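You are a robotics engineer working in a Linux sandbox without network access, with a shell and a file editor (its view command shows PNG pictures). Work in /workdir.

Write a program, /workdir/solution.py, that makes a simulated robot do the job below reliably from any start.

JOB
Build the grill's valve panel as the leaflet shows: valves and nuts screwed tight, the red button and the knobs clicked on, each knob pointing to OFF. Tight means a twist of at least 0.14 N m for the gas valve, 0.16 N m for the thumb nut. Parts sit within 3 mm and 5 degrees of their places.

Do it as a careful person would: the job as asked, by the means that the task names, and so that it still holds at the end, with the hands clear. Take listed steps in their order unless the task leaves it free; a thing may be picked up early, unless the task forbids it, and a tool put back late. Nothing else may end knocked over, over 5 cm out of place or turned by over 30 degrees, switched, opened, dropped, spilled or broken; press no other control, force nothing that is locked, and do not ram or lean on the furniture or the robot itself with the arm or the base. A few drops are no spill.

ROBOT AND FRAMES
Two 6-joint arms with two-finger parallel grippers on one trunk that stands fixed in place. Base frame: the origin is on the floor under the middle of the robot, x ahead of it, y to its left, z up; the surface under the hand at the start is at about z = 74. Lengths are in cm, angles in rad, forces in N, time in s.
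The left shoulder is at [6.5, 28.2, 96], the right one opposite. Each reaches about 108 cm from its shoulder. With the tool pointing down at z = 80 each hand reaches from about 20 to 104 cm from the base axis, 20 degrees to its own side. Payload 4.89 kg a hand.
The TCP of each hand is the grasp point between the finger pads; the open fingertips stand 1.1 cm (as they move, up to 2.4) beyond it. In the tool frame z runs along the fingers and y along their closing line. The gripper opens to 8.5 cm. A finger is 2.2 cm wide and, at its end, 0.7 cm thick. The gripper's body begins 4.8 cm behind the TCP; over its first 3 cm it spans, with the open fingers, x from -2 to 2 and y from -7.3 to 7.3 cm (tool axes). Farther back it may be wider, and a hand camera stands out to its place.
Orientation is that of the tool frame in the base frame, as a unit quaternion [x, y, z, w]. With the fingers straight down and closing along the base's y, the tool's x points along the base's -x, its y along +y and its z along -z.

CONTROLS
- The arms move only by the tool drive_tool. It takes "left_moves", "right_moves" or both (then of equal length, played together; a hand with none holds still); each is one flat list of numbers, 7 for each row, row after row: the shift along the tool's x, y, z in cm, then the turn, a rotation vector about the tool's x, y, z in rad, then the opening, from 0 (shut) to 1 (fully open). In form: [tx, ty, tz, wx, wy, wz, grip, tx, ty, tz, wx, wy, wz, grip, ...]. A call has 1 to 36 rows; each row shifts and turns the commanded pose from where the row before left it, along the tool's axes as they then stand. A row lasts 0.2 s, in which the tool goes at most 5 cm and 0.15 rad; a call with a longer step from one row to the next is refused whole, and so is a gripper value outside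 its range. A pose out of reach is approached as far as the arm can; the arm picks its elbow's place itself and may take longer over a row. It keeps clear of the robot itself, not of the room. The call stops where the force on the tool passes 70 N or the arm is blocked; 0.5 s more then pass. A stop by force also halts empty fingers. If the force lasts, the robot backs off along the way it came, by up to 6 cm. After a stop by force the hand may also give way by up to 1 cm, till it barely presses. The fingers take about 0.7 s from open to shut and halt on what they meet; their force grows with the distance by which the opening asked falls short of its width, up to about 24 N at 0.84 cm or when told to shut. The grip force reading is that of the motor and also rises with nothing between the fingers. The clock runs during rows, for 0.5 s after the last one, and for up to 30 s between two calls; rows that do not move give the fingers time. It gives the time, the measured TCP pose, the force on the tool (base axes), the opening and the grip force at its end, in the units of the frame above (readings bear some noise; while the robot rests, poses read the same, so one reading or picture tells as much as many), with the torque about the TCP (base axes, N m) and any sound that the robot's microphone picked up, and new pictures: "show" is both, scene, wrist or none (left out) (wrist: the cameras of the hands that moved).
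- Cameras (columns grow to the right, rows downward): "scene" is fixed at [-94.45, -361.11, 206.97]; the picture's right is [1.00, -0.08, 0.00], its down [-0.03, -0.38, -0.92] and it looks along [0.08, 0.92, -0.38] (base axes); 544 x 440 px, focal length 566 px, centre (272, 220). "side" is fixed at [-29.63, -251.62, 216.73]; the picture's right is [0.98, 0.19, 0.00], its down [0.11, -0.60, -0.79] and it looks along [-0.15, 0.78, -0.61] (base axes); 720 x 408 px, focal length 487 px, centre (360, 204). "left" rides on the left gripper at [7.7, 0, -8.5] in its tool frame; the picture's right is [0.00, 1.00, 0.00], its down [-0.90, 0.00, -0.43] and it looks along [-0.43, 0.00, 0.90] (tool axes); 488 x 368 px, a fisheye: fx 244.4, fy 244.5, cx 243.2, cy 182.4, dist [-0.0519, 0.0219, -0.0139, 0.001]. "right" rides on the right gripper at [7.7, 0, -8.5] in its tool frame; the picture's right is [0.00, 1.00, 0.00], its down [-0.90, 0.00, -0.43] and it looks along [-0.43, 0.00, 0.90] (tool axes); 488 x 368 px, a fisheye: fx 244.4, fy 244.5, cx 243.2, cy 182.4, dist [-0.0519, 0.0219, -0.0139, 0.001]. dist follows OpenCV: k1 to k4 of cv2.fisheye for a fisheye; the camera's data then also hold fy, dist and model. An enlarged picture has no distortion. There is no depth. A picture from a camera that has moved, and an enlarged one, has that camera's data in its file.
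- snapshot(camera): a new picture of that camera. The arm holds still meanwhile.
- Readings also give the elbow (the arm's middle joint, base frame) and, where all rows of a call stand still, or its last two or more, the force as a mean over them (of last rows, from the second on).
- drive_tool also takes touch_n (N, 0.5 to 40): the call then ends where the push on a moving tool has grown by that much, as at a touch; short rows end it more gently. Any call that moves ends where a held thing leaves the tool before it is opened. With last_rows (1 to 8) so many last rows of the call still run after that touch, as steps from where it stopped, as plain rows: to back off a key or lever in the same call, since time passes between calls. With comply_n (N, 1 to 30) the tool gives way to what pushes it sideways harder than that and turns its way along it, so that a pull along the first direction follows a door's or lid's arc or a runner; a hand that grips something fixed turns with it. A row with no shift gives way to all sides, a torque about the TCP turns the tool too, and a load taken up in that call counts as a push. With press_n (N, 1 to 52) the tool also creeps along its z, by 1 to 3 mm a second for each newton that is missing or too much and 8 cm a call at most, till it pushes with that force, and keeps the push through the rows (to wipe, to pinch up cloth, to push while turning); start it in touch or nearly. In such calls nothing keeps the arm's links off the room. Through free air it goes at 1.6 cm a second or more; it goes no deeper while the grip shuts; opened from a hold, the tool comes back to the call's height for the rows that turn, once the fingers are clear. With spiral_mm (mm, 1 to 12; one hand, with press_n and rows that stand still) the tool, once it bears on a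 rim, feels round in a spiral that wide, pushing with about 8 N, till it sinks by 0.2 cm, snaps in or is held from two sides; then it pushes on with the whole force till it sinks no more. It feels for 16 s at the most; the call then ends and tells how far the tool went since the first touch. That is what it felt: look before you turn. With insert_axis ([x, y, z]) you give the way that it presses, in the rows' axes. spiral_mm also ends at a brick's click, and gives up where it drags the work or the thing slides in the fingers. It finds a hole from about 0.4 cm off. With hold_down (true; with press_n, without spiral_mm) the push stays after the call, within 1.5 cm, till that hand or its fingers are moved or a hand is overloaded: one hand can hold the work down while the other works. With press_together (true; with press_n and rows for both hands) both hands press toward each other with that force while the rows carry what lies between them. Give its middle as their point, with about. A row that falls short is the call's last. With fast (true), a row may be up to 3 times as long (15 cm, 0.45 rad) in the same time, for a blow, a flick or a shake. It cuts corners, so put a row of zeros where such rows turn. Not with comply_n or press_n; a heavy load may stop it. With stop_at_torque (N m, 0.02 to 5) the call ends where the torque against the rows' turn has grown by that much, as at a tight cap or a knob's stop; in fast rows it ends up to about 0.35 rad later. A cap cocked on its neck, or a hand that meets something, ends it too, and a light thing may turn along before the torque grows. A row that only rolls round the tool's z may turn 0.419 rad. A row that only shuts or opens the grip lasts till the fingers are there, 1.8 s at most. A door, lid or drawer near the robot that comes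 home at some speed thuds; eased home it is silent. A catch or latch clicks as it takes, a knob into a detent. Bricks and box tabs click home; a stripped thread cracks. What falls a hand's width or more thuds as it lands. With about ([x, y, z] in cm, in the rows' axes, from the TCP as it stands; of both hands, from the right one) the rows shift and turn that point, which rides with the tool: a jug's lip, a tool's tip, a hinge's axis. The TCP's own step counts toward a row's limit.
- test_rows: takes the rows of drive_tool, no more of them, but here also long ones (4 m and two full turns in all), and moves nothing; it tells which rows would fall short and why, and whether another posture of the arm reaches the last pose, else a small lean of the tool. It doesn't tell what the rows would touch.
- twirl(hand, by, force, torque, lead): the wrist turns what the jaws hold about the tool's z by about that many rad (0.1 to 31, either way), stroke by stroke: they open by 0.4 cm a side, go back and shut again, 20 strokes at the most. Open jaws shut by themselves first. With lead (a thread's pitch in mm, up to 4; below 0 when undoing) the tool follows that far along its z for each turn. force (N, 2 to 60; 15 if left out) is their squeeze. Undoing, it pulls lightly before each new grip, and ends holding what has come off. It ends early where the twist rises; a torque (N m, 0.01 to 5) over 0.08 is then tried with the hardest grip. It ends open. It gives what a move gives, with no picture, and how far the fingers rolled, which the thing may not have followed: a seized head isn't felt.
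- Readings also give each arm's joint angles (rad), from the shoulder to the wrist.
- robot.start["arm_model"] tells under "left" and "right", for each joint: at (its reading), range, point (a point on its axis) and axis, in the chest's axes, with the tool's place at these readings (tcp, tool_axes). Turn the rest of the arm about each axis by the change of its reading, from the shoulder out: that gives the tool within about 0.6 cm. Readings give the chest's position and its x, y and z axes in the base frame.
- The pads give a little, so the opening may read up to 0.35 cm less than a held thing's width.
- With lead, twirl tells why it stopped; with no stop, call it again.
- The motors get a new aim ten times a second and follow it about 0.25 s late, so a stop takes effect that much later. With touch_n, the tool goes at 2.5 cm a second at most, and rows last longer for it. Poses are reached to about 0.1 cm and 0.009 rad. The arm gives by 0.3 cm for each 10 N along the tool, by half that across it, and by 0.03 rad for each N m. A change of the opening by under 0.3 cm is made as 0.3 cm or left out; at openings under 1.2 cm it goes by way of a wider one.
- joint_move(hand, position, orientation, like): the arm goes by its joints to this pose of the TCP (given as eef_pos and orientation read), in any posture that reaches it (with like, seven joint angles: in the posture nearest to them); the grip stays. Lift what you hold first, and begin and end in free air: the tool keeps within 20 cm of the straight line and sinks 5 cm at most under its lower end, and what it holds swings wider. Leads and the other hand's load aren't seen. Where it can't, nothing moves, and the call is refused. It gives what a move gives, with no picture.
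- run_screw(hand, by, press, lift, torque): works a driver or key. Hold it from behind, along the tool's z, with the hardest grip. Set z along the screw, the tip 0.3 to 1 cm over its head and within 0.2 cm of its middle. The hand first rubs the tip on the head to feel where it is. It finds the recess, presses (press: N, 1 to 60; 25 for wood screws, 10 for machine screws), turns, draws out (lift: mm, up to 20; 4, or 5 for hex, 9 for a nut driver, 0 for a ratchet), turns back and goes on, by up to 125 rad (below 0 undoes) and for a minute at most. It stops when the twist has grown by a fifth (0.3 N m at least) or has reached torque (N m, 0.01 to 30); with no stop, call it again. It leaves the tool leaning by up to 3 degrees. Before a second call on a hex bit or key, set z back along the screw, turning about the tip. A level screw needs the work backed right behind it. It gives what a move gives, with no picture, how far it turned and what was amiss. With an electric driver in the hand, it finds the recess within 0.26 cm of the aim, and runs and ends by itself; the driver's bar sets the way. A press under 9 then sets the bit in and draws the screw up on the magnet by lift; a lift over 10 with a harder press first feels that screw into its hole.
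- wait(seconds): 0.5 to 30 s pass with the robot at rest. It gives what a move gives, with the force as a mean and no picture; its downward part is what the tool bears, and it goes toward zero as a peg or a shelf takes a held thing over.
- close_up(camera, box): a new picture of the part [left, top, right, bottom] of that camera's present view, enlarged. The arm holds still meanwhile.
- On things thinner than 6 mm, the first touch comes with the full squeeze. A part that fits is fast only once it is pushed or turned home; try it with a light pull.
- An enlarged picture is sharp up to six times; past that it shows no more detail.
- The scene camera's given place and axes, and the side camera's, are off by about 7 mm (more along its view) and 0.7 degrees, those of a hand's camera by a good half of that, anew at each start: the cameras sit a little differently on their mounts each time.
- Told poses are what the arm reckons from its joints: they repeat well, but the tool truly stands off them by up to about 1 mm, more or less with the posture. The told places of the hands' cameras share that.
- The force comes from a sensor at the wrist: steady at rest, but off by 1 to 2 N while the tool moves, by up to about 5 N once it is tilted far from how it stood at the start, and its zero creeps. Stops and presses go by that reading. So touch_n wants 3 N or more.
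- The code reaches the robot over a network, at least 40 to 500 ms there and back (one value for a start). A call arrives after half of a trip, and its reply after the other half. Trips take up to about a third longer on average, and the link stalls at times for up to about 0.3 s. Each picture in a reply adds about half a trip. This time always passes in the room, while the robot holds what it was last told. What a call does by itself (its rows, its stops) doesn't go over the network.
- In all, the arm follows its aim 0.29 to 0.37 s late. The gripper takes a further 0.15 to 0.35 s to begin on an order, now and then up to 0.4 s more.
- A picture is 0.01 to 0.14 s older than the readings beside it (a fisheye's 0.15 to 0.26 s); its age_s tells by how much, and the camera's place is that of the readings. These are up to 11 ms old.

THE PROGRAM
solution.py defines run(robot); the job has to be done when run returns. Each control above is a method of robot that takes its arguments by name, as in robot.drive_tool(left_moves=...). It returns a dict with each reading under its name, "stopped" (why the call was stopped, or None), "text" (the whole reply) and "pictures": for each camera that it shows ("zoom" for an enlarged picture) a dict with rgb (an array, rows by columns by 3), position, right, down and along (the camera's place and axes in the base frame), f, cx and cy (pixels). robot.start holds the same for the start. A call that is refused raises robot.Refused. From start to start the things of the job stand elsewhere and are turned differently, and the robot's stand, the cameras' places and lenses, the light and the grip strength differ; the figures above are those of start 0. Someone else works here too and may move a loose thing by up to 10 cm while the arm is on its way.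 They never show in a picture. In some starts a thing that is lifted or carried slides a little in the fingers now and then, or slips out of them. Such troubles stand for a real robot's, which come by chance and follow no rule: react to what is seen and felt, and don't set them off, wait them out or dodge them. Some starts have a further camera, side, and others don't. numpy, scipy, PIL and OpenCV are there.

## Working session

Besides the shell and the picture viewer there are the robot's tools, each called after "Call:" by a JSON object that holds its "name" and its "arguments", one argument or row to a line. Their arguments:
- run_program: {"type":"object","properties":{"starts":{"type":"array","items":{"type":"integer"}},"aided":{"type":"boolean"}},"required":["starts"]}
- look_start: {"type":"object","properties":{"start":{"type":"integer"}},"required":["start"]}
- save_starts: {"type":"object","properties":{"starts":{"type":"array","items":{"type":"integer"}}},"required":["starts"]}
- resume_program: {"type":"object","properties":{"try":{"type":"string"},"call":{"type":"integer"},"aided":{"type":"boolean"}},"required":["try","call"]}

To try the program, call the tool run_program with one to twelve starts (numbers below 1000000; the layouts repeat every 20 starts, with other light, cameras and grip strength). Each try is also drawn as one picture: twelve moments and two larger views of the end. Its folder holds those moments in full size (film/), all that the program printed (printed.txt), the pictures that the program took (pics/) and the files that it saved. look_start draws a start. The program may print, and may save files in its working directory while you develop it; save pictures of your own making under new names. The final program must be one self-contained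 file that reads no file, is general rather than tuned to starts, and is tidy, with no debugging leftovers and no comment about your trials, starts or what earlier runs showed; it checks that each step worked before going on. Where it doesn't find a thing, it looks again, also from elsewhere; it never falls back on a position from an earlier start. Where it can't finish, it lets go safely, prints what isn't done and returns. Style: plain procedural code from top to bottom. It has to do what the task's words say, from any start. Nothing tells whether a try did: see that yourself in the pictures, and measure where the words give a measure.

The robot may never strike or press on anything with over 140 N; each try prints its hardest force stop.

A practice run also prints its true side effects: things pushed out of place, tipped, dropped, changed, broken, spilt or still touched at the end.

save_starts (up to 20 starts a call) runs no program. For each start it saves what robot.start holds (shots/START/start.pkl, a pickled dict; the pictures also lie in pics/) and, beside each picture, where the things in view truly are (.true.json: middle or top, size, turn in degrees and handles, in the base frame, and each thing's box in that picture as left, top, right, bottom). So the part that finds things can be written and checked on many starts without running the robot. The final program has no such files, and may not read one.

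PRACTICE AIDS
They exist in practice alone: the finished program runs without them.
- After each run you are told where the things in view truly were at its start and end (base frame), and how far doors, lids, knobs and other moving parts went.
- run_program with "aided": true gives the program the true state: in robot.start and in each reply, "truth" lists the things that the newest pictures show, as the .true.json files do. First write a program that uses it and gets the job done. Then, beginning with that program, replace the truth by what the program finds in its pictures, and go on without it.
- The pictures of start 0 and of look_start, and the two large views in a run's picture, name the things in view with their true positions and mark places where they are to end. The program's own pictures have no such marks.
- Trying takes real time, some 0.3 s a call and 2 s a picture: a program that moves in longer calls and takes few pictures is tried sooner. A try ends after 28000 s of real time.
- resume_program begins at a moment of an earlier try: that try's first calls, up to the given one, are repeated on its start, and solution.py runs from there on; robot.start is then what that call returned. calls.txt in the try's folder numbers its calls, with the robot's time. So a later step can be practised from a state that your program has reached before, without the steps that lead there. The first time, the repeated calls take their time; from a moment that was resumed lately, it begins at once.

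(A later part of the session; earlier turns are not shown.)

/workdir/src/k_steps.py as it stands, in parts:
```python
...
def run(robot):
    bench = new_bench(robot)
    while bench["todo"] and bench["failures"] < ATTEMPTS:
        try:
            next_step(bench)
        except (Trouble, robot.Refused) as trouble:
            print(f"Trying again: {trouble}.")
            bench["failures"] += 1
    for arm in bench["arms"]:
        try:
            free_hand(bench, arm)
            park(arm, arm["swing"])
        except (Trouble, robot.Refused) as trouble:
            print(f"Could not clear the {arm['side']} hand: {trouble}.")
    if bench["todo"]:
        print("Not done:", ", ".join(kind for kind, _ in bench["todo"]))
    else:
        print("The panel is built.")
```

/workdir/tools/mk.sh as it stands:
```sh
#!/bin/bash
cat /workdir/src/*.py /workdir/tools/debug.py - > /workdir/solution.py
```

```bash
cd /workdir/runs/030_start48; grep -v "fit assembly\|fit stem" log.txt | sed -n 12,75p | cut -c1-170; grep ">> seat\|snap" log.txt | cut -c1-170
```

```text
   manifold [56.4   0.21 73.7 ] y99.0 t0.0 0.82 0.64
   leaflet [78.58 -2.65 74.33] y89.8 t0.0 0.80 0.93
   board [57.33 25.54 73.86] y3.2 t0.0 0.85 0.95
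   button [68.8   6.01 73.94] y-1.3 t0.0 0.80 0.89
   knob [ 64.39 -24.9   73.99] y0.8 t0.0 0.84 0.79
   knob [ 71.22 -32.64  73.87] y-0.9 t0.0 0.80 0.81
   knob [ 48.19 -23.32  73.93] y1.5 t0.0 0.78 0.77
   #466 t 1689.3 r [ 71.06 -33.1   83.01] y-74.6 t0.1 F [ 0.8 -0.6 -0.4] T [0.1  0.12 0.02] w 8.53
   #468 t 1693.5 r [ 71.06 -33.1   83.03] y0.1 t0.1 F [ 1.1 -1.3  0.2] T [0.19 0.15 0.02] w 8.53
   #470 t 1697.5 r [ 71.05 -33.1   83.03] y74.5 t0.3 F [ 1.3 -1.3 -0.2] T [0.19 0.19 0.04] w 8.53
   #472 t 1714.6 r [ 64.54 -24.99  83.02] y-74.5 t0.1 F [ 1.5 -1.3 -0.2] T [0.19 0.19 0.03] w 8.53
   #474 t 1718.6 r [ 64.53 -24.9   83.01] y0.0 t0.1 F [ 0.9 -1.2 -0.4] T [0.18 0.11 0.02] w 8.53
   #476 t 1722.8 r [ 64.52 -24.9   83.01] y74.5 t0.1 F [ 1.5 -1.5 -0.2] T [0.21 0.2  0.03] w 8.53
   #478 t 1739.4 r [ 48.03 -23.42  83.02] y-74.5 t0.2 F [ 1.2 -1.1  0.1] T [0.18 0.18 0.03] w 8.53
   #480 t 1743.6 r [ 48.03 -23.42  83.03] y-0.0 t0.2 F [ 1.  -1.3 -0.3] T [0.21 0.15 0.03] w 8.53
   #482 t 1747.7 r [ 48.04 -23.42  83.03] y74.5 t0.4 F [ 0.9 -0.7 -0.1] T [0.12 0.14 0.02] w 8.53
== state 09_483 call 483
== mount knob -8.8 02:44:30
   #484 t 1763.8 r [ 71.24 -32.85  83.7 ] y1.3 t0.1 F [ 0.6 -1.3 -0.1] T [0.19 0.1  0.02] w 6.03
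   fit knob p018 0.81 [ 71.26 -32.84  74.1 ] y1.3 t0.0 moved [-0.01 -0.    0.01] [0.  0.  0.2]
   fit knob p018 0.84 [ 71.25 -32.84  74.12] y164.7 t0.0 moved [-0.01 -0.    0.02] [0.  0.  0.7]
   #486 t 1765.6 r [ 71.24 -32.85  83.71] y-0.3 t0.1 F [ 0.9 -0.6  0. ] T [0.1  0.13 0.02] w 4.44
   #487 t 1769.2 r [ 71.26 -32.84  77.23] y-0.3 t0.1 F [ 1.  -1.3 -0.3] T [0.21 0.14 0.04] w 4.44
   #488 t 1771.4 r [ 71.26 -32.84  77.24] y-0.3 t0.2 F [ 0.9 -1.3  0. ] T [0.22 0.12 0.04] w 3.0
   #489 t 1773.1 r [ 71.25 -32.85  80.23] y-0.3 t0.2 F [ 1.5 -1.7 -0.4] T [0.25 0.21 0.01] w 3.0
   #490 t 1777.2 r [58.29 -9.53 88.56] y-66.1 t0.4 F [ 1.3 -1.1 -0.6] T [0.18 0.18 0.03] w 3.0
   fit knob p019 0.86 [58.31 -9.65 85.38] y98.6 t0.1 moved [ 0.02 -0.11 -0.06] [ 0.2  0.1 -0.3]
   fit knob p019 0.86 [58.32 -9.66 85.38] y98.8 t0.3 moved [ 0. -0.  0.] [ 0.  -0.  -0.1]
>> hold knob right [ 0.1  -0.03 -3.18] y164.9 t0.2 slid [-0.12 -0.02  0.06]
   #492 t 1779.5 r [57.89 -8.43 87.29] y-66.1 t0.4 F [ 1.4 -1.6 -0.4] T [0.25 0.18 0.03] w 3.0
   #493 t 1781.8 r [57.9  -8.4  86.73] y-66.1 t0.4 F [ 1.  -0.5 -0.9] T [0.13 0.16 0.02] w 3.0 stopped in row 7 (right hand): TOUCH; 
   #494 t 1783.9 r [57.89 -8.36 85.78] y-66.1 t0.4 F [-0.9 -1.8  9.2] T [0.17 0.15 0.03] w 3.0
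>> gap knob 0.30
   fit knob p020 0.85 [57.93 -8.51 82.59] y98.6 t0.1 moved [ 0.01 -0.03 -0.01] [ 0.2  0.1 -0.2]
   fit knob p020 0.85 [57.93 -8.51 82.59] y98.8 t0.2 moved [ 0. -0.  0.] [-0. -0. -0.]
>> hold knob right [ 0.14 -0.03 -3.19] y164.9 t0.2 slid [-0.04 -0.    0.01]
   #496 t 1786.8 r [57.89 -8.36 85.79] y-66.1 t0.4 F [ 0.6 -1.2 -0.2] T [0.18 0.08 0.03] w 4.07
   #497 t 1788.7 r [57.92 -8.46 89.43] y-66.1 t0.4 F [ 0.9 -1.6 -0.9] T [0.25 0.13 0.01] w 4.07
   #498 t 1790.2 r [57.84 -8.36 89.73] y-66.1 t0.4 F [ 1.3 -1.3 -0.5] T [0.21 0.18 0.01] w 4.07
   fit knob p021 0.83 [57.9  -8.49 82.61] y98.9 t0.2 moved [-0.03  0.03  0.02] [0.4 0.1 0.1]
   fit knob p021 0.83 [57.9  -8.49 82.61] y98.9 t0.2 moved [-0.  0.  0.] [ 0.  0. -0.]
   #500 t 1792.9 r [57.84 -8.37 89.73] y-65.6 t0.4 F [ 1.1 -1.6 -0.4] T [0.25 0.15 0.01] w 0.0
   #501 t 1794.4 r [57.88 -8.43 87.91] y-66.1 t0.4 F [ 0.9 -1.5  0. ] T [0.23 0.12 0.03] w 0.0
   #502 t 1795.4 r [57.87 -8.52 87.93] y-66.1 t0.3 F [ 1.2 -1.5 -0.5] T [0.23 0.17 0.02] w 0.0
   #503 t 1798.2 r [57.9  -8.5  87.34] y-66.1 t0.3 F [ 1.4 -1.7  0.6] T [0.25 0.2  0.04] w 0.0 stopped in row 9 (right hand): TOUCH; 
   #504 t 1800.2 r [57.91 -8.5  87.27] y-66.1 t0.4 F [-1.2 -3.  13.6] T [0.2  0.29 0.04] w 0.0
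   #505 t 1802.3 r [57.93 -8.49 87.14] y-66.1 t0.3 F [-4.5 -4.  24.7] T [0.12 0.25 0.03] w 0.0 heard: snap
   #506 t 1803.6 r [57.91 -8.49 87.17] y-66.2 t0.4 F [-0.6 -2.6  9.6] T [0.2  0.25 0.03] w 0.0
   #507 t 1805.1 r [57.83 -8.38 89.39] y-66.2 t0.6 F [ 0.9 -1.3 -0.6] T [0.2  0.14 0.01] w 0.0
   #508 t 1806.4 r [57.93 -8.39 89.79] y-66.2 t0.6 F [ 1.3 -1.3 -0.4] T [0.21 0.19 0.01] w 0.0
   #509 t 1808.5 r [57.93 -8.39 89.79] y-65.9 t0.5 F [ 1.2 -0.8 -0.3] T [0.13 0.19 0.01] w 4.12
   fit knob p022 0.83 [57.89 -8.47 82.52] y98.8 t0.2 moved [-0.01  0.02 -0.1 ] [ 0.1 -0.  -0.1]
   fit knob p022 0.83 [57.89 -8.47 82.51] y98.8 t0.3 moved [ 0. -0. -0.] [0. 0. 0.]
>> manifold True [-0.12  0.07  0.17] 0.6
>> seat knob [-0.   -0.    0.04] y-0.9 t0.3
== state 10_512 call 512
== mount knob -2.4 02:45:02
   #513 t 1818.8 r [ 64.4  -24.72  83.68] y-0.7 t0.3 F [ 0.5 -1.  -0.4] T [0.16 0.09 0.04] w 6.01
   fit knob p025 0.82 [ 64.42 -24.79  74.08] y-0.8 t0.0 moved [ 0.04  0.02 -0.01] [0.  0.  0.1]
   fit knob p025 0.84 [ 64.41 -24.79  74.1 ] y28.2 t0.0 moved [-0.01  0.    0.01] [ 0.   0.  -0.8]
   #515 t 1821.4 r [ 64.51 -24.74  83.69] y-1.7 t0.4 F [ 1.2 -1.3 -0.5] T [0.2  0.17 0.03] w 4.4
   #516 t 1822.4 r [ 64.4  -24.81  83.69] y-1.7 t0.3 F [ 1.2 -1.1 -0.3] T [0.16 0.19 0.02] w 4.4
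   #517 t 1826.1 r [ 64.38 -24.83  77.19] y-1.7 t0.4 F [ 1.3 -1.   0. ] T [0.17 0.2  0.04] w 4.4
   #518 t 1828.0 r [ 64.38 -24.83  77.2 ] y-1.7 t0.4 F [ 1.3 -1.1  0.1] T [0.17 0.19 0.05] w 2.95
   #505 t 1802.3 r [57.93 -8.49 87.14] y-66.1 t0.3 F [-4.5 -4.  24.7] T [0.12 0.25 0.03] w 0.0 heard: snap
>> seat knob [-0.   -0.    0.04] y-0.9 t0.3
   #534 t 1859.0 r [56.91 -2.06 87.15] y69.6 t0.2 F [-4.7 -4.2 26.5] T [0.11 0.3  0.04] w 0.0 heard: snap
>> seat knob [ 0.   -0.01  0.07] y0.1 t0.2
   #562 t 1914.7 r [55.92  4.24 87.16] y55.3 t0.6 F [-2.7 -6.1 26.7] T [0.15 0.19 0.03] w 0.0 heard: snap
>> seat knob [ 0.   -0.01  0.05] y0.3 t0.2
   #583 t 1964.8 l [55.14  9.56 85.05] y-50.2 t0.1 F [-2.6 -0.5 12.9] T [0.34 0.1  0.01] w 1.88 heard: snap
>> seat button [ 0.02 -0.    0.04] y-148.6 t0.2
```

```bash
cd /workdir/runs; ls | sed 's/_start.*//' | sort | uniq -c | awk '{printf "%s:%s ",$2,$1}'; echo; grep -H "slipped\|shifted in" */printed.txt | sed 's/\/printed.txt//; s/Trying again: //' | cut -c1-100
```

```text
002:1 003:1 004:1 005:1 006:1 007:1 008:1 009:1 010:1 011:10 012:1 013:1 014:1 015:4 016:1 017:12 018:2 019:11 020:8 021:6 022:1 023:1 024:1 025:1 026:8 027:1 028:1 029:1 030:1 
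019_start15:the valve slipped out of the fingers.
019_start15:the valve slipped out of the fingers.
019_start19:the knob slipped out of the fingers.
021_start12:the valve slipped out of the fingers.
021_start12:the valve slipped out of the fingers.
021_start13:the valve slipped out of the fingers.
021_start14:the valve slipped out of the fingers.
021_start14:the valve slipped out of the fingers.
025_start0:the washer slipped out of the fingers.
026_start42:the valve slipped out of the fingers.
026_start46:the valve slipped out of the fingers.
026_start48:the valve slipped out of the fingers.
```

```bash
cd /workdir/runs; for r in 019_start15 019_start19 021_start12 021_start13 021_start14 026_start42 026_start46 026_start48; do echo "--- $r"; grep -B3 "slipped out" $r/log.txt | grep -v "^--\|Trying\|fit " | cut -c1-200; done
```

```text
--- 019_start15
   #107 t 245.0 l [34.46 13.59 76.83] y86.6 t32.9 F [0.9 1.3 1.2] T [-0.25  0.06  0.03] w 2.96
   #108 t 246.7 l [34.45 13.62 79.82] y86.6 t32.7 F [ 1.   0.3 -0.7] T [-0.16  0.06  0.01] w 2.96
   #109 t 248.7 l [34.5  14.13 83.  ] y74.2 t27.6 F [0.9 0.4 0.3] T [-0.17  0.04  0.03] w 0.0 stopped in row 5 (left hand): the held thing left the tool; the commanded pose is now the measured one
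   #247 t 784.0 r [30.92 12.14 76.99] y28.6 t0.4 F [-0.3  0.4  0.5] T [-0.05 -0.03  0.01] w 2.56
   #248 t 785.7 r [30.93 12.13 80.01] y28.6 t0.3 F [ 0.   1.2 -0.8] T [-0.16 -0.01 -0.01] w 2.56
   #249 t 787.8 r [36.04  4.71 88.96] y27.4 t0.3 F [-0.1  1.3  0. ] T [-0.2  -0.02  0.  ] w 0.0 stopped in row 6 (right hand): the held thing left the tool; the commanded pose is now the measured one
--- 019_start19
   #358 t 1382.3 r [ 66.61 -32.09  77.06] y-7.3 t0.1 F [ 0.1 -0.6  1. ] T [0.11 0.02 0.01] w 2.9
   #359 t 1384.0 r [ 66.63 -32.09  80.03] y-7.3 t0.1 F [ 0.  -0.9 -0.2] T [ 0.16  0.   -0.02] w 2.9
   #360 t 1386.9 r [ 63.92 -26.61  88.96] y43.1 t0.2 F [ 0.2 -1.2  0.4] T [ 0.2   0.03 -0.01] w 0.0 heard: thud stopped in row 10 (right hand): the held thing left the tool; the commanded pose is now 
--- 021_start12
   #196 t 609.0 l [58.07 39.59 76.77] y154.0 t32.8 F [-0.5 -0.5 -0.6] T [ 0.1   0.01 -0.04] w 4.39
   #197 t 611.2 l [58.07 39.59 76.77] y154.0 t32.8 F [-0.4 -0.6 -0.3] T [ 0.11  0.01 -0.05] w 2.95
   #198 t 613.1 l [58.06 39.58 79.79] y154.0 t32.8 F [-0.7 -1.  -1.5] T [ 0.16  0.03 -0.1 ] w 0.0 stopped in row 4 (left hand): the held thing left the tool; the commanded pose is now the measured one
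   #247 t 757.6 l [59.97 38.3  77.04] y29.7 t0.3 F [-0.6 -0.5  0. ] T [ 0.03 -0.06  0.03] w 3.96
   #248 t 759.7 l [59.96 38.3  77.04] y29.8 t0.3 F [-0.5 -0.5  0.2] T [ 0.02 -0.05  0.05] w 2.56
   #249 t 761.5 l [59.92 38.29 80.01] y29.7 t0.3 F [-0.6 -0.6 -1. ] T [ 0.06 -0.05  0.02] w 0.59 stopped in row 4 (left hand): the held thing left the tool; the commanded pose is now the measured one
--- 021_start13
   #192 t 533.9 l [43.14 33.65 77.07] y0.0 t0.2 F [0.  1.6 0.4] T [-0.22  0.02  0.02] w 4.0
   #193 t 535.6 l [43.14 33.65 77.07] y0.0 t0.2 F [0.  1.4 0. ] T [-0.2   0.03  0.02] w 2.56
   #194 t 537.0 l [43.09 33.64 80.03] y0.0 t0.1 F [-0.5  0.6  0.1] T [-0.07 -0.01 -0.01] w 0.6 stopped in row 4 (left hand): the held thing left the tool; the commanded pose is now the measured one
--- 021_start14
   #321 t 967.4 l [59.96 31.22 76.98] y-0.2 t0.4 F [-0.6  0.   1.2] T [-0.11 -0.08  0.04] w 2.56
   #322 t 969.0 l [59.96 31.23 79.98] y-0.2 t0.4 F [-0.2  0.4 -0.7] T [-0.08 -0.02  0.  ] w 2.56
   #323 t 971.1 l [59.52 15.93 82.32] y-8.6 t0.3 F [0.1 0.2 0. ] T [-0.05  0.05  0.03] w 0.0 stopped in row 6 (left hand): the held thing left the tool; the commanded pose is now the measured one
   #369 t 1084.0 l [61.05 23.27 76.84] y145.5 t33.1 F [0.  1.  2.1] T [-0.21 -0.13  0.1 ] w 2.96
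   #370 t 1085.6 l [61.07 23.24 79.83] y145.5 t33.1 F [0.  0.5 0.5] T [-0.14 -0.08  0.05] w 2.96
   #371 t 1088.6 l [60.96 24.44 80.54] y101.1 t41.5 F [-1.7 -1.5 -0.2] T [ 0.11 -0.1  -0.02] w 0.0 stopped in row 11 (left hand): the held thing left the tool; the commanded pose is now the measured o
--- 026_start42
   #263 t 683.0 l [31.07 24.04 76.97] y29.8 t0.2 F [-0.5 -0.1  0. ] T [ 0.05 -0.06  0.01] w 4.0
   #264 t 684.7 l [31.06 24.05 76.96] y29.8 t0.2 F [ 0.5 -0.1  0.7] T [0.06 0.08 0.01] w 2.56
   #265 t 686.1 l [31.03 24.04 79.91] y29.8 t0.2 F [ 0.2  0.2 -0.6] T [ 0.01  0.03 -0.01] w 0.61 stopped in row 4 (left hand): the held thing left the tool; the commanded pose is now the measured one
--- 026_start46
   #153 t 373.0 l [36.2  41.96 76.86] y96.8 t32.8 F [-0.1  1.9  1.7] T [-0.31 -0.04  0.03] w 2.97
   #154 t 374.9 l [36.18 41.96 79.8 ] y96.8 t32.8 F [-0.4  1.5 -0.7] T [-0.23 -0.04 -0.01] w 2.97
   #155 t 379.0 l [39.46 41.52 80.22] y42.3 t51.4 F [-0.3  0.6  0.2] T [ 0.01 -0.16  0.11] w 0.0 stopped in row 15 (left hand): the held thing left the tool; the commanded pose is now the measured one
--- 026_start48
   #246 t 751.6 l [54.92 40.46 76.85] y8.5 t32.6 F [ 0.4 -2.4  0. ] T [0.31 0.03 0.24] w 4.4
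   #247 t 753.5 l [54.92 40.44 76.86] y9.0 t32.6 F [ 0.7 -2.2  0.7] T [0.31 0.11 0.25] w 2.95
   #248 t 755.2 l [54.97 40.46 79.9 ] y9.0 t32.6 F [ 0.9 -2.3  0.2] T [0.3  0.1  0.19] w 0.0 stopped in row 4 (left hand): the held thing left the tool; the commanded pose is now the measured one
```

```bash
cd /workdir; cp -r src /tmp/src_030; (cat tools/slip.py; echo "SLIP.update(p=0.15,seed=7,washer=2.2,valve=0.5,nut=0.8,knob=0.8,button=1,plate=1.0)") | tools/mk.sh; python3 -m pyflakes solution.py 2>/dev/null | head -5; python3 -c "import ast;ast.parse(open('solution.py').read())"
```

```text
(no output)
```

Call:
{"name": "run_program", "arguments": {
  "starts": [60,64,67,71,73,76,78,79],
  "aided": true
}}

```text
start 60: the program ran to its end; ended at 2378 s after 655 calls; force stops 0; side effects: none; picture: runs/031_start60/film.png
truly, at the start (base frame, cm): gas manifold middle [52.8, -5.6, 78.7], turned 99.0 degrees; sealing washer middle [48.2, 15.2, 76.2], turned -82.0 degrees; sealing washer middle [54.0, 16.0, 76.2], turned -82.0 degrees; sealing washer middle [59.7, 16.7, 76.2], turned -82.0 degrees; fascia plate middle [39.2, -5.2, 74.8], turned -87.0 degrees; gas valve middle [49.5, 25.0, 75.3], turned 99.0 degrees; gas valve middle [45.6, 32.5, 75.3], turned 3.0 degrees; gas valve middle [37.4, 20.7, 75.3], turned 151.0 degrees; thumb nut middle [62.5, -25.5, 74.7], turned 86.0 degrees; thumb nut middle [31.8, -6.3, 74.7], turned -76.0 degrees; control knob middle [57.3, -28.1, 75.2], turned -22.0 degrees; control knob middle [49.8, -27.2, 75.2], turned -180.0 degrees; control knob middle [39.4, -27.0, 75.2], turned 1.0 degrees; spark button middle [70.3, -37.0, 74.9], turned -9.0 degrees; wire trivet middle [60.0, 54.3, 75.5],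 turned -90.0 degrees; leaflet middle [79.2, -5.2, 87.3], turned -85.0 degrees
truly, at the end (base frame, cm): gas manifold middle [52.7, -5.7, 78.7], turned 96.0 degrees; fascia plate middle [52.7, -5.6, 81.2], turned 96.0 degrees; gas valve middle [52.9, -8.0, 81.4], turned 100.0 degrees; gas valve middle [52.3, -1.7, 81.4], turned 7.0 degrees; gas valve middle [53.6, -14.4, 81.4], turned 14.0 degrees; thumb nut middle [51.3, 7.9, 82.8], turned 30.0 degrees; thumb nut middle [54.1, -19.2, 82.8], turned 83.0 degrees; control knob middle [53.6, -14.4, 83.6], turned 96.0 degrees; control knob middle [52.3, -1.7, 83.6], turned 96.0 degrees; control knob middle [52.9, -8.0, 83.6], turned 96.0 degrees; spark button middle [51.7, 3.7, 83.3], turned -35.0 degrees; wire trivet middle [60.0, 54.3, 75.5], turned -90.0 degrees; blueberry dish middle [41.0, 54.8, 76.6], turned -90.0 degrees; dough round middle [43.0, 77.9, 75.8], turned 25.0 degrees; dough round middle [35.6, 77.9, 75.8], turned -44.0 degrees; dough round middle [43.0, 85.5, 75.8], turned 2.0 degrees
Trying again: dropped the washer.
Trying again: dropped the washer.
Trying again: dropped the washer.
Trying again: dropped the washer.
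Trying again: dropped the washer.
Trying again: the fingers did not get the washer.
Trying again: dropped the nut.
The panel is built.

start 64: the program ran to its end; ended at 3225 s after 942 calls; force stops 1, the hardest at 70 N; side effects: none; picture: runs/031_start64/film.png
truly, at the start (base frame, cm): gas manifold middle [52.3, -4.1, 78.7], turned -79.0 degrees; sealing washer middle [40.7, 16.5, 76.2], turned -90.0 degrees; sealing washer middle [46.5, 16.5, 76.2], turned -90.0 degrees; sealing washer middle [52.3, 16.5, 76.2], turned -90.0 degrees; fascia plate middle [32.9, 3.0, 74.8], turned -92.0 degrees; gas valve middle [56.7, 24.3, 75.3], turned 63.0 degrees; gas valve middle [46.0, 23.4, 75.3], turned 74.0 degrees; gas valve middle [61.0, 33.9, 75.3], turned -50.0 degrees; thumb nut middle [37.6, -30.7, 74.7], turned 116.0 degrees; thumb nut middle [41.2, -14.7, 74.7], turned 31.0 degrees; control knob middle [32.1, -18.5, 75.2], turned 39.0 degrees; control knob middle [50.9, -27.1, 75.2], turned -109.0 degrees; control knob middle [67.4, -32.5, 75.2], turned -113.0 degrees; spark button middle [32.8, -36.9, 74.9], turned -144.0 degrees; peg board middle [46.5, 16.5, 75.3], turned -90.0 degrees; leaflet middle [74.0, 3.1, 87.3], turned -83.0 degrees
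truly, at the end (base frame, cm): gas manifold middle [52.2, -4.0, 78.7], turned -80.0 degrees; fascia plate middle [52.1, -4.0, 81.2], turned -80.0 degrees; gas valve middle [52.9, -8.0, 81.4], turned 79.0 degrees; gas valve middle [50.6, 4.6, 81.4], turned 74.0 degrees; gas valve middle [51.7, -1.7, 81.4], turned -19.0 degrees; thumb nut middle [49.6, -10.9, 74.7], turned -23.0 degrees; thumb nut middle [49.7, 9.4, 82.8], turned 15.0 degrees; control knob middle [32.1, -18.5, 75.2], turned 39.0 degrees; control knob middle [50.9, -27.1, 75.2], turned -109.0 degrees; control knob middle [67.4, -32.5, 75.2], turned -113.0 degrees; spark button middle [32.8, -36.9, 74.9], turned -144.0 degrees; wire trivet middle [55.0, 54.3, 75.5], turned -90.0 degrees; blueberry dish middle [36.0, 54.8, 76.6], turned -90.0 degrees; dough round middle [38.0, 77.9, 75.8], turned 25.0 degrees; dough round middle [30.6, 77.9, 75.8], turned -44.0 degrees; dough round middle [38.0, 85.5, 75.8], turned 2.0 degrees
Trying again: dropped the valve.
Trying again: dropped the nut.
Trying again: no nut is to be seen.
Trying again: no nut is to be seen.
Trying again: the fingers met something on their way to the nut.
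Trying again: no nut is to be seen.
Trying again: the left hand stopped short: stopped in row 21 (left hand): the force on the tool passed its limit at 70 N (the readings are from after the stop); the commanded pose is now the measured one.
Trying again: no nut is to be seen.
Trying again: no nut is to be seen.
Trying again: no nut is to be seen.
Trying again: no nut is to be seen.
Trying again: no nut is to be seen.
Not done: nut, knob, knob, knob, button

start 67: the program ran to its end; ended at 3034 s after 1006 calls; force stops 0; side effects: none; picture: runs/031_start67/film.png
truly, at the start (base frame, cm): gas manifold middle [48.0, -1.2, 78.7], turned -86.0 degrees; sealing washer middle [40.9, 19.3, 76.2], turned -88.0 degrees; sealing washer middle [46.7, 19.5, 76.2], turned -88.0 degrees; sealing washer middle [52.5, 19.7, 76.2], turned -88.0 degrees; fascia plate middle [25.2, 7.3, 74.8], turned -94.0 degrees; gas valve middle [52.8, 40.2, 75.3], turned 53.0 degrees; gas valve middle [43.1, 33.9, 75.3], turned 138.0 degrees; gas valve middle [49.4, 48.7, 75.3], turned -92.0 degrees; thumb nut middle [27.3, -24.5, 74.7], turned -46.0 degrees; thumb nut middle [59.0, -27.8, 74.7], turned -140.0 degrees; control knob middle [35.1, -4.8, 75.2], turned 35.0 degrees; control knob middle [35.3, -12.8, 75.2], turned -133.0 degrees; control knob middle [51.6, -23.7, 75.2], turned 67.0 degrees; spark button middle [44.4, -21.0, 74.9], turned -56.0 degrees; leaflet middle [70.1, -2.1, 87.3], turned -81.0 degrees; peg board middle [46.7, 19.5, 75.3], turned -88.0 degrees
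truly, at the end (base frame, cm): gas manifold middle [47.7, -1.0, 78.7], turned -87.0 degrees; fascia plate middle [47.6, -1.0, 81.2], turned -87.0 degrees; gas valve middle [47.5, 1.4, 81.4], turned 94.0 degrees; thumb nut middle [47.0, 12.5, 82.8], turned -71.0 degrees; thumb nut middle [48.3, -14.6, 82.8], turned 173.0 degrees; control knob middle [47.5, 1.4, 83.6], turned -86.0 degrees; control knob middle [47.2, 7.8, 83.6], turned -88.0 degrees; control knob middle [47.8, -5.0, 83.6], turned -88.0 degrees; spark button middle [48.1, -10.4, 83.3], turned 161.0 degrees; wire trivet middle [50.0, 64.3, 75.5], turned -90.0 degrees; blueberry dish middle [31.0, 64.8, 76.6], turned -90.0 degrees
Trying again: dropped the washer.
Trying again: dropped the washer.
Trying again: dropped the washer.
Trying again: the washer is not where it should be.
Trying again: dropped the washer.
Trying again: the washer is not where it should be.
Trying again: dropped the washer.
Trying again: the washer is not where it should be.
Trying again: dropped the valve.
Trying again: the valve slipped out of the fingers.
Trying again: the valve slipped out of the fingers.
Trying again: the nut has shifted in the fingers.
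Trying again: dropped the nut.
Trying again: dropped the nut.
Trying again: dropped the button.
The panel is built.

start 71: the program ran to its end; ended at 1797 s after 581 calls; force stops 0; side effects: none; picture: runs/031_start71/film.png
truly, at the start (base frame, cm): gas manifold middle [61.3, 5.0, 78.7], turned -99.0 degrees; sealing washer middle [59.5, 27.5, 76.2], turned -85.0 degrees; sealing washer middle [65.3, 28.0, 76.2], turned -85.0 degrees; sealing washer middle [71.1, 28.6, 76.2], turned -85.0 degrees; fascia plate middle [49.1, 6.1, 74.8], turned -90.0 degrees; gas valve middle [48.0, 29.2, 75.3], turned -136.0 degrees; gas valve middle [49.0, 37.7, 75.3], turned 72.0 degrees; gas valve middle [42.6, 16.1, 75.3], turned 29.0 degrees; thumb nut middle [78.4, -11.8, 74.7], turned -8.0 degrees; thumb nut middle [73.1, -21.1, 74.7], turned 70.0 degrees; control knob middle [69.9, -13.8, 75.2], turned -95.0 degrees; control knob middle [41.7, -1.0, 75.2], turned -170.0 degrees; control knob middle [63.9, -25.7, 75.2], turned -33.0 degrees; spark button middle [52.4, -16.1, 74.9], turned 140.0 degrees; peg board middle [65.3, 28.0, 75.3], turned -85.0 degrees; leaflet middle [87.1, 15.0, 87.3], turned -95.0 degrees
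truly, at the end (base frame, cm): gas manifold middle [61.3, 4.9, 78.7], turned -100.0 degrees; fascia plate middle [61.3, 4.8, 81.2], turned -100.0 degrees; gas valve middle [62.9, 13.5, 81.4], turned 52.0 degrees; gas valve middle [60.7, 0.9, 81.4], turned 174.0 degrees; gas valve middle [61.8, 7.2, 81.4], turned 19.0 degrees; thumb nut middle [63.5, -10.2, 74.7], turned -168.0 degrees; thumb nut middle [63.7, 18.3, 82.8], turned 36.0 degrees; control knob middle [69.9, -13.8, 75.2], turned -95.0 degrees; control knob middle [41.7, -1.0, 75.2], turned -170.0 degrees; control knob middle [63.9, -25.7, 75.2], turned -33.0 degrees; spark button middle [52.4, -16.1, 74.9], turned 140.0 degrees; leaflet middle [87.1, 15.0, 87.3], turned -95.0 degrees; peg board middle [65.3, 28.0, 75.3], turned -85.0 degrees
Trying again: dropped the washer.
Trying again: dropped the valve.
Trying again: dropped the valve.
Trying again: dropped the valve.
Trying again: the nut is not where it should be.
Trying again: dropped the nut.
Trying again: the fingers met something on their way to the nut.
Trying again: the fingers met something on their way to the nut.
Trying again: the fingers met something on their way to the nut.
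Trying again: the fingers met something on their way to the nut.
Trying again: the left hand stopped short: out of reach.
Trying again: the left hand stopped short: out of reach.
Trying again: the left hand stopped short: out of reach.
Trying again: the left hand stopped short: out of reach.
Could not clear the left hand: the left hand stopped short: out of reach.
Not done: nut, knob, knob, knob, button

start 73: the program ran to its end; ended at 1696 s after 473 calls; force stops 0; side effects: none; picture: runs/031_start73/film.png
truly, at the start (base frame, cm): gas manifold middle [58.1, -1.8, 78.7], turned -90.0 degrees; sealing washer middle [54.0, 21.4, 76.2], turned -80.0 degrees; sealing washer middle [59.7, 22.4, 76.2], turned -80.0 degrees; sealing washer middle [65.4, 23.5, 76.2], turned -80.0 degrees; fascia plate middle [41.1, 3.1, 74.8], turned -94.0 degrees; gas valve middle [50.1, 35.6, 75.3], turned -59.0 degrees; gas valve middle [60.0, 31.1, 75.3], turned -109.0 degrees; gas valve middle [41.8, 33.2, 75.3], turned -91.0 degrees; thumb nut middle [39.7, -18.1, 74.7], turned -8.0 degrees; thumb nut middle [50.8, -29.8, 74.7], turned -1.0 degrees; control knob middle [68.7, -6.6, 75.2], turned 116.0 degrees; control knob middle [42.2, -28.8, 75.2], turned -163.0 degrees; control knob middle [46.1, -18.2, 75.2], turned 59.0 degrees; spark button middle [52.6, -25.0, 74.9], turned 28.0 degrees; peg board middle [59.7, 22.4, 75.3], turned -80.0 degrees; wire trivet middle [65.0, 59.3, 75.5], turned -90.0 degrees
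truly, at the end (base frame, cm): gas manifold middle [57.5, -1.7, 78.7], turned -97.0 degrees; fascia plate middle [57.6, -1.7, 81.2], turned -97.0 degrees; gas valve middle [57.0, -5.7, 81.4], turned 54.0 degrees; gas valve middle [58.6, 7.0, 81.4], turned 55.0 degrees; gas valve middle [57.8, 0.7, 81.4], turned -30.0 degrees; thumb nut middle [59.2, 11.8, 82.8], turned -45.0 degrees; thumb nut middle [55.9, -15.2, 82.8], turned -34.0 degrees; control knob middle [58.6, 7.0, 83.6], turned -99.0 degrees; control knob middle [57.8, 0.7, 83.6], turned -97.0 degrees; control knob middle [57.0, -5.7, 83.6], turned -97.0 degrees; spark button middle [56.4, -11.1, 83.3], turned 51.0 degrees; blueberry dish middle [46.0, 59.8, 76.6], turned -90.0 degrees; wire trivet middle [65.0, 59.3, 75.5], turned -90.0 degrees; dough round middle [48.0, 82.9, 75.8], turned 25.0 degrees; dough round middle [40.6, 82.9, 75.8], turned -44.0 degrees; dough round middle [48.0, 90.5, 75.8], turned 2.0 degrees
Trying again: dropped the washer.
Trying again: dropped the nut.
The panel is built.

start 76: the program ran to its end; ended at 1781 s after 545 calls; force stops 0; side effects: none; picture: runs/031_start76/film.png
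truly, at the start (base frame, cm): gas manifold middle [60.6, -10.2, 78.7], turned -89.0 degrees; sealing washer middle [59.5, 12.8, 76.2], turned -82.0 degrees; sealing washer middle [65.2, 13.6, 76.2], turned -82.0 degrees; sealing washer middle [71.0, 14.5, 76.2], turned -82.0 degrees; fascia plate middle [49.6, -9.7, 74.8], turned -93.0 degrees; gas valve middle [46.0, 14.5, 75.3], turned -10.0 degrees; gas valve middle [70.5, 2.8, 75.3], turned -52.0 degrees; gas valve middle [60.2, 26.2, 75.3], turned -5.0 degrees; thumb nut middle [42.0, -6.7, 74.7], turned 164.0 degrees; thumb nut middle [63.2, -41.8, 74.7], turned -152.0 degrees; control knob middle [68.2, -31.1, 75.2], turned -12.0 degrees; control knob middle [57.9, -36.1, 75.2], turned 145.0 degrees; control knob middle [52.2, -44.3, 75.2], turned 102.0 degrees; spark button middle [53.5, -28.6, 74.9], turned -126.0 degrees; peg board middle [65.2, 13.6, 75.3], turned -82.0 degrees; leaflet middle [88.5, -4.8, 87.3], turned -99.0 degrees
truly, at the end (base frame, cm): gas manifold middle [60.5, -10.2, 78.7], turned -93.0 degrees; sealing washer middle [60.3, -14.1, 78.8], turned -70.0 degrees; fascia plate middle [60.5, -10.2, 81.2], turned -93.0 degrees; gas valve middle [60.3, -14.1, 81.4], turned 2.0 degrees; gas valve middle [60.6, -7.8, 81.4], turned 90.0 degrees; gas valve middle [60.9, -1.4, 81.4], turned 3.0 degrees; thumb nut middle [61.2, 3.4, 82.8], turned 120.0 degrees; thumb nut middle [59.8, -23.7, 82.8], turned 173.0 degrees; control knob middle [60.9, -1.4, 83.6], turned -92.0 degrees; control knob middle [60.3, -14.1, 83.6], turned -93.0 degrees; control knob middle [60.6, -7.8, 83.6], turned -92.0 degrees; spark button middle [60.0, -19.5, 83.3], turned -71.0 degrees; blueberry dish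 middle [51.0, 49.8, 76.6], turned -90.0 degrees; dough round middle [53.0, 72.9, 75.8], turned 25.0 degrees; dough round middle [45.6, 72.9, 75.8], turned -44.0 degrees; wire trivet middle [70.0, 49.3, 75.5], turned -90.0 degrees
Trying again: dropped the washer.
Trying again: dropped the washer.
Trying again: dropped the washer.
Trying again: the valve is not where it should be.
The panel is built.

start 78: the program ran to its end; ended at 3972 s after 1152 calls; force stops 0; side effects: vp knob2 on the floor; picture: runs/031_start78/film.png
truly, at the start (base frame, cm): gas manifold middle [53.1, -8.7, 78.7], turned -92.0 degrees; sealing washer middle [34.3, 11.5, 76.2], turned -95.0 degrees; sealing washer middle [40.1, 11.0, 76.2], turned -95.0 degrees; sealing washer middle [45.9, 10.5, 76.2], turned -95.0 degrees; fascia plate middle [40.2, -11.0, 74.8], turned -82.0 degrees; gas valve middle [45.5, 32.5, 75.3], turned 3.0 degrees; gas valve middle [64.8, 24.9, 75.3], turned -140.0 degrees; gas valve middle [49.2, 18.3, 75.3], turned 84.0 degrees; thumb nut middle [41.4, -30.0, 74.7], turned -162.0 degrees; thumb nut middle [62.0, -13.1, 74.7], turned 132.0 degrees; control knob middle [58.8, -34.6, 75.2], turned -139.0 degrees; control knob middle [46.4, -41.5, 75.2], turned -77.0 degrees; control knob middle [38.3, -36.4, 75.2], turned 57.0 degrees; spark button middle [51.7, -46.1, 74.9], turned -150.0 degrees; leaflet middle [78.7, -2.0, 87.3], turned -99.0 degrees; peg board middle [40.1, 11.0, 75.3], turned -95.0 degrees
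truly, at the end (base frame, cm): gas manifold middle [52.7, -8.6, 78.7], turned -98.0 degrees; fascia plate middle [52.7, -8.6, 81.2], turned -98.0 degrees; gas valve middle [53.0, -6.2, 81.4], turned -94.0 degrees; gas valve middle [53.9, 0.1, 81.4], turned -37.0 degrees; gas valve middle [52.1, -12.6, 81.4], turned 112.0 degrees; thumb nut middle [54.6, 4.9, 82.8], turned 158.0 degrees; thumb nut middle [50.8, -22.1, 82.8], turned 68.0 degrees; control knob middle [53.0, -6.2, 83.6], turned -98.0 degrees; control knob middle [53.9, 0.1, 83.6], turned -98.0 degrees; control knob middle [46.9, 2.3, 1.2], turned -13.0 degrees; spark button middle [51.7, -46.1, 74.9], turned -150.0 degrees; wire trivet middle [60.0, 49.3, 75.5], turned -90.0 degrees; blueberry dish middle [41.0, 49.8, 76.6], turned -90.0 degrees; dough round middle [43.0, 72.9, 75.8], turned 25.0 degrees; dough round middle [35.6, 72.9, 75.8], turned -44.0 degrees; dough round middle [43.0, 80.5, 75.8], turned 2.0 degrees
Trying again: dropped the washer.
Trying again: dropped the valve.
Trying again: dropped the nut.
Trying again: dropped the knob.
Trying again: dropped the knob.
Trying again: dropped the knob.
Trying again: no knob is to be seen.
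Trying again: the knob is not where it should be.
Trying again: no knob is to be seen.
Trying again: the left hand stopped short: out of reach.
Trying again: no knob is to be seen.
Trying again: no knob is to be seen.
Trying again: the left hand stopped short: out of reach.
Trying again: no knob is to be seen.
Trying again: no knob is to be seen.
Not done: knob, button

start 79: the program ran to its end; ended at 2064 s after 571 calls; force stops 0; side effects: none; picture: runs/031_start79/film.png
truly, at the start (base frame, cm): gas manifold middle [58.7, -9.7, 78.7], turned -83.0 degrees; sealing washer middle [50.1, 10.8, 76.2], turned -74.0 degrees; sealing washer middle [55.7, 12.4, 76.2], turned -74.0 degrees; sealing washer middle [61.3, 13.9, 76.2], turned -74.0 degrees; fascia plate middle [44.3, -11.7, 74.8], turned -93.0 degrees; gas valve middle [40.1, 12.6, 75.3], turned 69.0 degrees; gas valve middle [36.7, 2.3, 75.3], turned -113.0 degrees; gas valve middle [51.5, 22.8, 75.3], turned -88.0 degrees; thumb nut middle [43.0, -37.8, 74.7], turned -26.0 degrees; thumb nut middle [72.3, -34.0, 74.7], turned 148.0 degrees; control knob middle [38.7, -32.2, 75.2], turned 64.0 degrees; control knob middle [48.8, -40.0, 75.2], turned 150.0 degrees; control knob middle [66.5, -32.1, 75.2], turned 98.0 degrees; spark button middle [68.6, -15.7, 74.9], turned 61.0 degrees; peg board middle [55.7, 12.4, 75.3], turned -74.0 degrees; leaflet middle [81.8, -6.3, 87.3], turned -92.0 degrees
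truly, at the end (base frame, cm): gas manifold middle [58.5, -9.8, 78.7], turned -86.0 degrees; fascia plate middle [58.4, -9.8, 81.2], turned -86.0 degrees; gas valve middle [57.9, -1.0, 81.4], turned 66.0 degrees; gas valve middle [58.3, -7.4, 81.4], turned -83.0 degrees; gas valve middle [58.7, -13.7, 81.4], turned -172.0 degrees; thumb nut middle [57.6, 3.8, 82.8], turned -49.0 degrees; thumb nut middle [59.3, -23.3, 82.8], turned 117.0 degrees; control knob middle [58.3, -7.4, 83.6], turned -86.0 degrees; control knob middle [57.9, -1.0, 83.6], turned -87.0 degrees; control knob middle [58.7, -13.7, 83.6], turned -87.0 degrees; spark button middle [59.0, -19.1, 83.3], turned -23.0 degrees; blueberry dish middle [46.0, 49.8, 76.6], turned -90.0 degrees; wire trivet middle [65.0, 49.3, 75.5], turned -90.0 degrees; dough round middle [48.0, 72.9, 75.8], turned 25.0 degrees; dough round middle [40.6, 72.9, 75.8], turned -44.0 degrees; dough round middle [48.0, 80.5, 75.8], turned 2.0 degrees
Trying again: dropped the washer.
Trying again: dropped the valve.
Trying again: the nut is not where it should be.
Trying again: dropped the knob.
The panel is built.
```

```bash
cd /workdir/runs/031_start71; n=$(grep -n ">> dropped nut" log.txt | cut -d: -f1); tail -n +$n log.txt | grep -v "fit \|^   \(leaflet\|board\|button\|knob\|manifold\)" | grep -v "  10[56]\.[0-9]* *\] y.* w 8.[45][0-9]$\| 10[56]\.[0-9]* *\] y.* w 8.[45][0-9]*$" | cut -c1-260 | head -70
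```

```text
>> dropped nut row 10 of 15 [60.11 -8.72 84.76] y-40.5 t0.0
Trying again: dropped the nut.
   #449 t 1448.5 r [ 59.98  -8.7  105.97] y-10.4 t0.3 F [-1.2 -0.2 -0.7] T [ 0.01 -0.17  0.02] w 3.57
   nut [ 63.41 -10.1   74.06] y-0.2 t0.0 0.69 0.64
   #468 t 1494.7 r [ 21.56 -16.78  85.66] y-74.3 t0.3 F [-0.9 -0.1 -0.3] T [ 0.   -0.16  0.03] w 8.47
   #470 t 1498.7 r [ 21.55 -16.79  88.65] y0.0 t0.0 F [-1.1  0.   0. ] T [-0.02 -0.17  0.04] w 8.47
>> examine nut [ 21.6 -16.8  74. ] -> None truth []
   #472 t 1508.2 r [ 63.61 -10.18  85.61] y-74.5 t0.3 F [-1.   0.6 -0.4] T [-0.11 -0.18  0.04] w 8.47
   #474 t 1512.1 r [ 63.6  -10.19  85.64] y0.2 t0.1 F [-0.9 -0.1 -0.1] T [-0.02 -0.16  0.04] w 8.47
   #476 t 1516.2 r [ 63.58 -10.15  87.09] y74.3 t0.3 F [-0.6  0.4 -0.7] T [-0.1  -0.09  0.01] w 8.47
>> examine nut [ 63.6 -10.2  74. ] -> (array([ 63.5, -10.1,  74.6]), 180) truth [([63.5, -10.2, 74.7], 180)]
== state 08_477 call 477
== mount nut 13.6 03:06:42
   #478 t 1528.4 r [ 64.25 -10.48  83.33] y148.1 t32.8 F [-1.3  0.   0.2] T [-0.09 -0.21  0.05] w 5.41
   #480 t 1529.9 r [ 64.31 -10.47  83.28] y150.2 t32.8 F [-1.4  0.6  0.1] T [-0.17 -0.21  0.1 ] w 3.09
   #481 t 1530.8 r [ 64.27 -10.47  83.25] y150.6 t32.6 F [-1.3  0.4 -0.1] T [-0.14 -0.19  0.1 ] w 3.09
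   #482 t 1531.8 r [ 64.38 -10.58  83.37] y149.8 t32.8 F [-1.5  0.1 -0.3] T [-0.06 -0.17  0.07] w 3.09
   #483 t 1532.7 r [ 64.37 -10.58  83.36] y150.3 t32.5 F [-1.4  0.7  0.5] T [-0.17 -0.25  0.11] w 3.09
   #484 t 1536.5 r [ 64.36 -10.5   77.07] y150.3 t32.5 F [ 0.  -0.5  1.4] T [-0.09 -0.27  0.01] w 3.13 stopped in row 14 (right hand): TOUCH; 
Trying again: the fingers met something on their way to the nut.
   #486 t 1540.2 r [ 64.39 -10.57 105.98] y150.3 t32.7 F [-1.5 -0.1 -0.1] T [-0.07 -0.19  0.05] w 3.09
   nut [ 63.53 -10.08  74.03] y-0.4 t0.0 0.83 0.82
   #505 t 1592.7 r [ 63.56 -10.19  85.53] y-74.6 t0.4 F [-0.8  0.1  0.1] T [-0.03 -0.15  0.04] w 8.53
   #507 t 1596.6 r [ 63.57 -10.21  85.51] y-0.0 t0.2 F [-0.6 -0.2 -0.3] T [-0.01 -0.1   0.02] w 8.53
   #509 t 1600.7 r [ 63.59 -10.22  87.04] y74.3 t0.1 F [-0.7 -0.2 -0.8] T [ 0.02 -0.13  0.01] w 8.53
>> examine nut [ 63.6 -10.2  74. ] -> (array([ 63.5, -10.1,  74.6]), 180) truth [([63.5, -10.2, 74.7], 180)]
== state 08_510 call 510
== mount nut 13.6 03:07:44
   #512 t 1621.9 l [ 64.38 -10.01  84.43] y178.9 t32.5 F [-0.5 -1.8 -2.7] T [ 0.23  0.17 -0.12] w 5.44
   #514 t 1624.0 l [64.42 -9.82 84.48] y-150.9 t32.8 F [-0.3 -1.7 -3. ] T [ 0.1  0.2 -0.1] w 3.13
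   #515 t 1625.5 l [64.53 -9.84 83.64] y-150.9 t32.8 F [ 0.4 -2.2 -2.2] T [ 0.14  0.2  -0.11] w 3.13 stopped in row 4 (left hand): TOUCH; 
Trying again: the fingers met something on their way to the nut.
   #516 t 1627.8 l [ 64.28  -9.82 106.09] y-151.1 t32.5 F [ 0.  -2.3 -3. ] T [ 0.15  0.25 -0.14] w 3.13
   nut [ 63.44 -10.08  74.03] y0.1 t0.0 0.86 0.67
   #535 t 1676.5 r [ 63.68 -10.23  85.64] y-74.5 t0.3 F [-0.6  0.  -0.5] T [-0.02 -0.12  0.02] w 8.53
   #537 t 1680.4 r [ 63.67 -10.22  85.69] y-0.0 t0.4 F [-0.4  0.5 -0.5] T [-0.09 -0.08  0.01] w 8.53
   #539 t 1684.5 r [ 63.66 -10.23  87.17] y74.4 t0.4 F [-0.7  0.3 -0.8] T [-0.07 -0.12  0.02] w 8.53
>> examine nut [ 63.6 -10.2  74. ] -> (array([ 63.5, -10.1,  74.6]), 180) truth [([63.5, -10.2, 74.7], 180)]
== state 08_540 call 540
== mount nut 13.6 03:09:00
   #541 t 1697.3 r [ 63.96 -10.84  84.39] y119.3 t32.7 F [-1.8  0.7  0.3] T [-0.13 -0.23  0.02] w 5.44
   #543 t 1699.4 r [ 64.07 -10.84  84.42] y118.8 t32.7 F [-1.8  0.6  0.3] T [-0.13 -0.24  0.  ] w 3.13
   #544 t 1700.7 r [ 64.14 -10.83  83.93] y118.8 t32.7 F [0.2 0.1 0.4] T [-0.09 -0.25  0.02] w 3.13 stopped in row 3 (right hand): TOUCH; 
Trying again: the fingers met something on their way to the nut.
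   #546 t 1704.2 r [ 63.98 -10.77 106.  ] y118.8 t32.5 F [-1.5  0.6 -0.1] T [-0.1  -0.19  0.01] w 3.13
   nut [ 63.48 -10.1   73.97] y0.6 t0.0 0.77 0.82
   #565 t 1755.6 r [ 63.57 -10.13  85.57] y-74.3 t0.1 F [-0.6 -0.2  0. ] T [-0.01 -0.1   0.05] w 8.47
   #567 t 1759.5 r [ 63.58 -10.17  85.61] y0.1 t0.4 F [-0.5  0.4  0. ] T [-0.09 -0.09  0.05] w 8.47
   #569 t 1763.5 r [ 63.56 -10.16  87.12] y74.3 t0.2 F [-1.2  0.3 -1.4] T [-0.08 -0.19  0.04] w 8.47
>> examine nut [ 63.6 -10.2  74. ] -> (array([ 63.5, -10.1,  74.6]), 180) truth [([63.5, -10.2, 74.7], 180)]
== state 08_570 call 570
== mount nut 13.6 03:10:00
   #572 t 1783.7 l [ 64.42 -10.17  84.38] y179.4 t32.8 F [-0.2 -1.7 -2.4] T [ 0.21  0.18 -0.12] w 5.44
   #574 t 1785.8 l [ 64.51 -10.3   84.42] y-179.6 t32.9 F [-0.8 -2.1 -2.4] T [ 0.26  0.12 -0.16] w 3.13
   #575 t 1789.7 l [ 64.56 -10.3   77.5 ] y-179.5 t32.9 F [-0.1 -2.4 -1.2] T [ 0.27  0.18 -0.16] w 3.13 stopped in row 16 (left hand): TOUCH; 
Trying again: the fingers met something on their way to the nut.
   #576 t 1791.7 l [ 64.38 -10.2   93.4 ] y-179.5 t32.3 F [ 0.1 -1.7 -3.2] T [ 0.19  0.26 -0.12] w 3.13 left hand out of reach, approached as far as the arm can: row 5 (row 5: joint 3 at its end (1 is at the shoulder); short by 2.5 cm and 0.0 rad)
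Trying again: the left hand stopped short: out of reach.
   #577 t 1792.8 l [ 64.24 -10.04  94.48] y-179.5 t32.2 F [-0.4 -1.9 -3. ] T [ 0.24  0.19 -0.11] w 3.13 left hand out of reach, approached as far as the arm can: row 1 (row 1: joint 3 at its end (1 is at the shoulder); short by 2.3 cm and 0.0 rad)
Trying again: the left hand stopped short: out of reach.
   #578 t 1793.8 l [64.05 -9.97 95.56] y-179.4 t31.8 F [-0.7 -1.3 -2.4] T [ 0.16  0.13 -0.1 ] w 3.13 left hand out of reach, approached as far as the arm can: row 1 (row 1: joint 3 at its end (1 is at the shoulder); short by 2.3 cm and 0.0 rad)
Trying again: the left hand stopped short: out of reach.
   #579 t 1794.8 l [63.88 -9.8  96.52] y-179.5 t31.7 F [-0.3 -2.  -2.4] T [ 0.24  0.16 -0.13] w 3.13 left hand out of reach, approached as far as the arm can: row 1 (row 1: joint 3 at its end (1 is at the shoulder); short by 2.2 cm and 0.0 rad)
Trying again: the left hand stopped short: out of reach.
   #580 t 1795.8 l [63.76 -9.77 97.41] y-179.5 t31.5 F [-0.3 -1.4 -3.6] T [ 0.16  0.24 -0.1 ] w 3.13 left hand out of reach, approached as far as the arm can: row 1 (row 1: joint 3 at its end (1 is at the shoulder); short by 3.0 cm and 0.0 rad)
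Could not clear the left hand: the left hand stopped short: out of reach.
Not done: nut, knob, knob, knob, button
```

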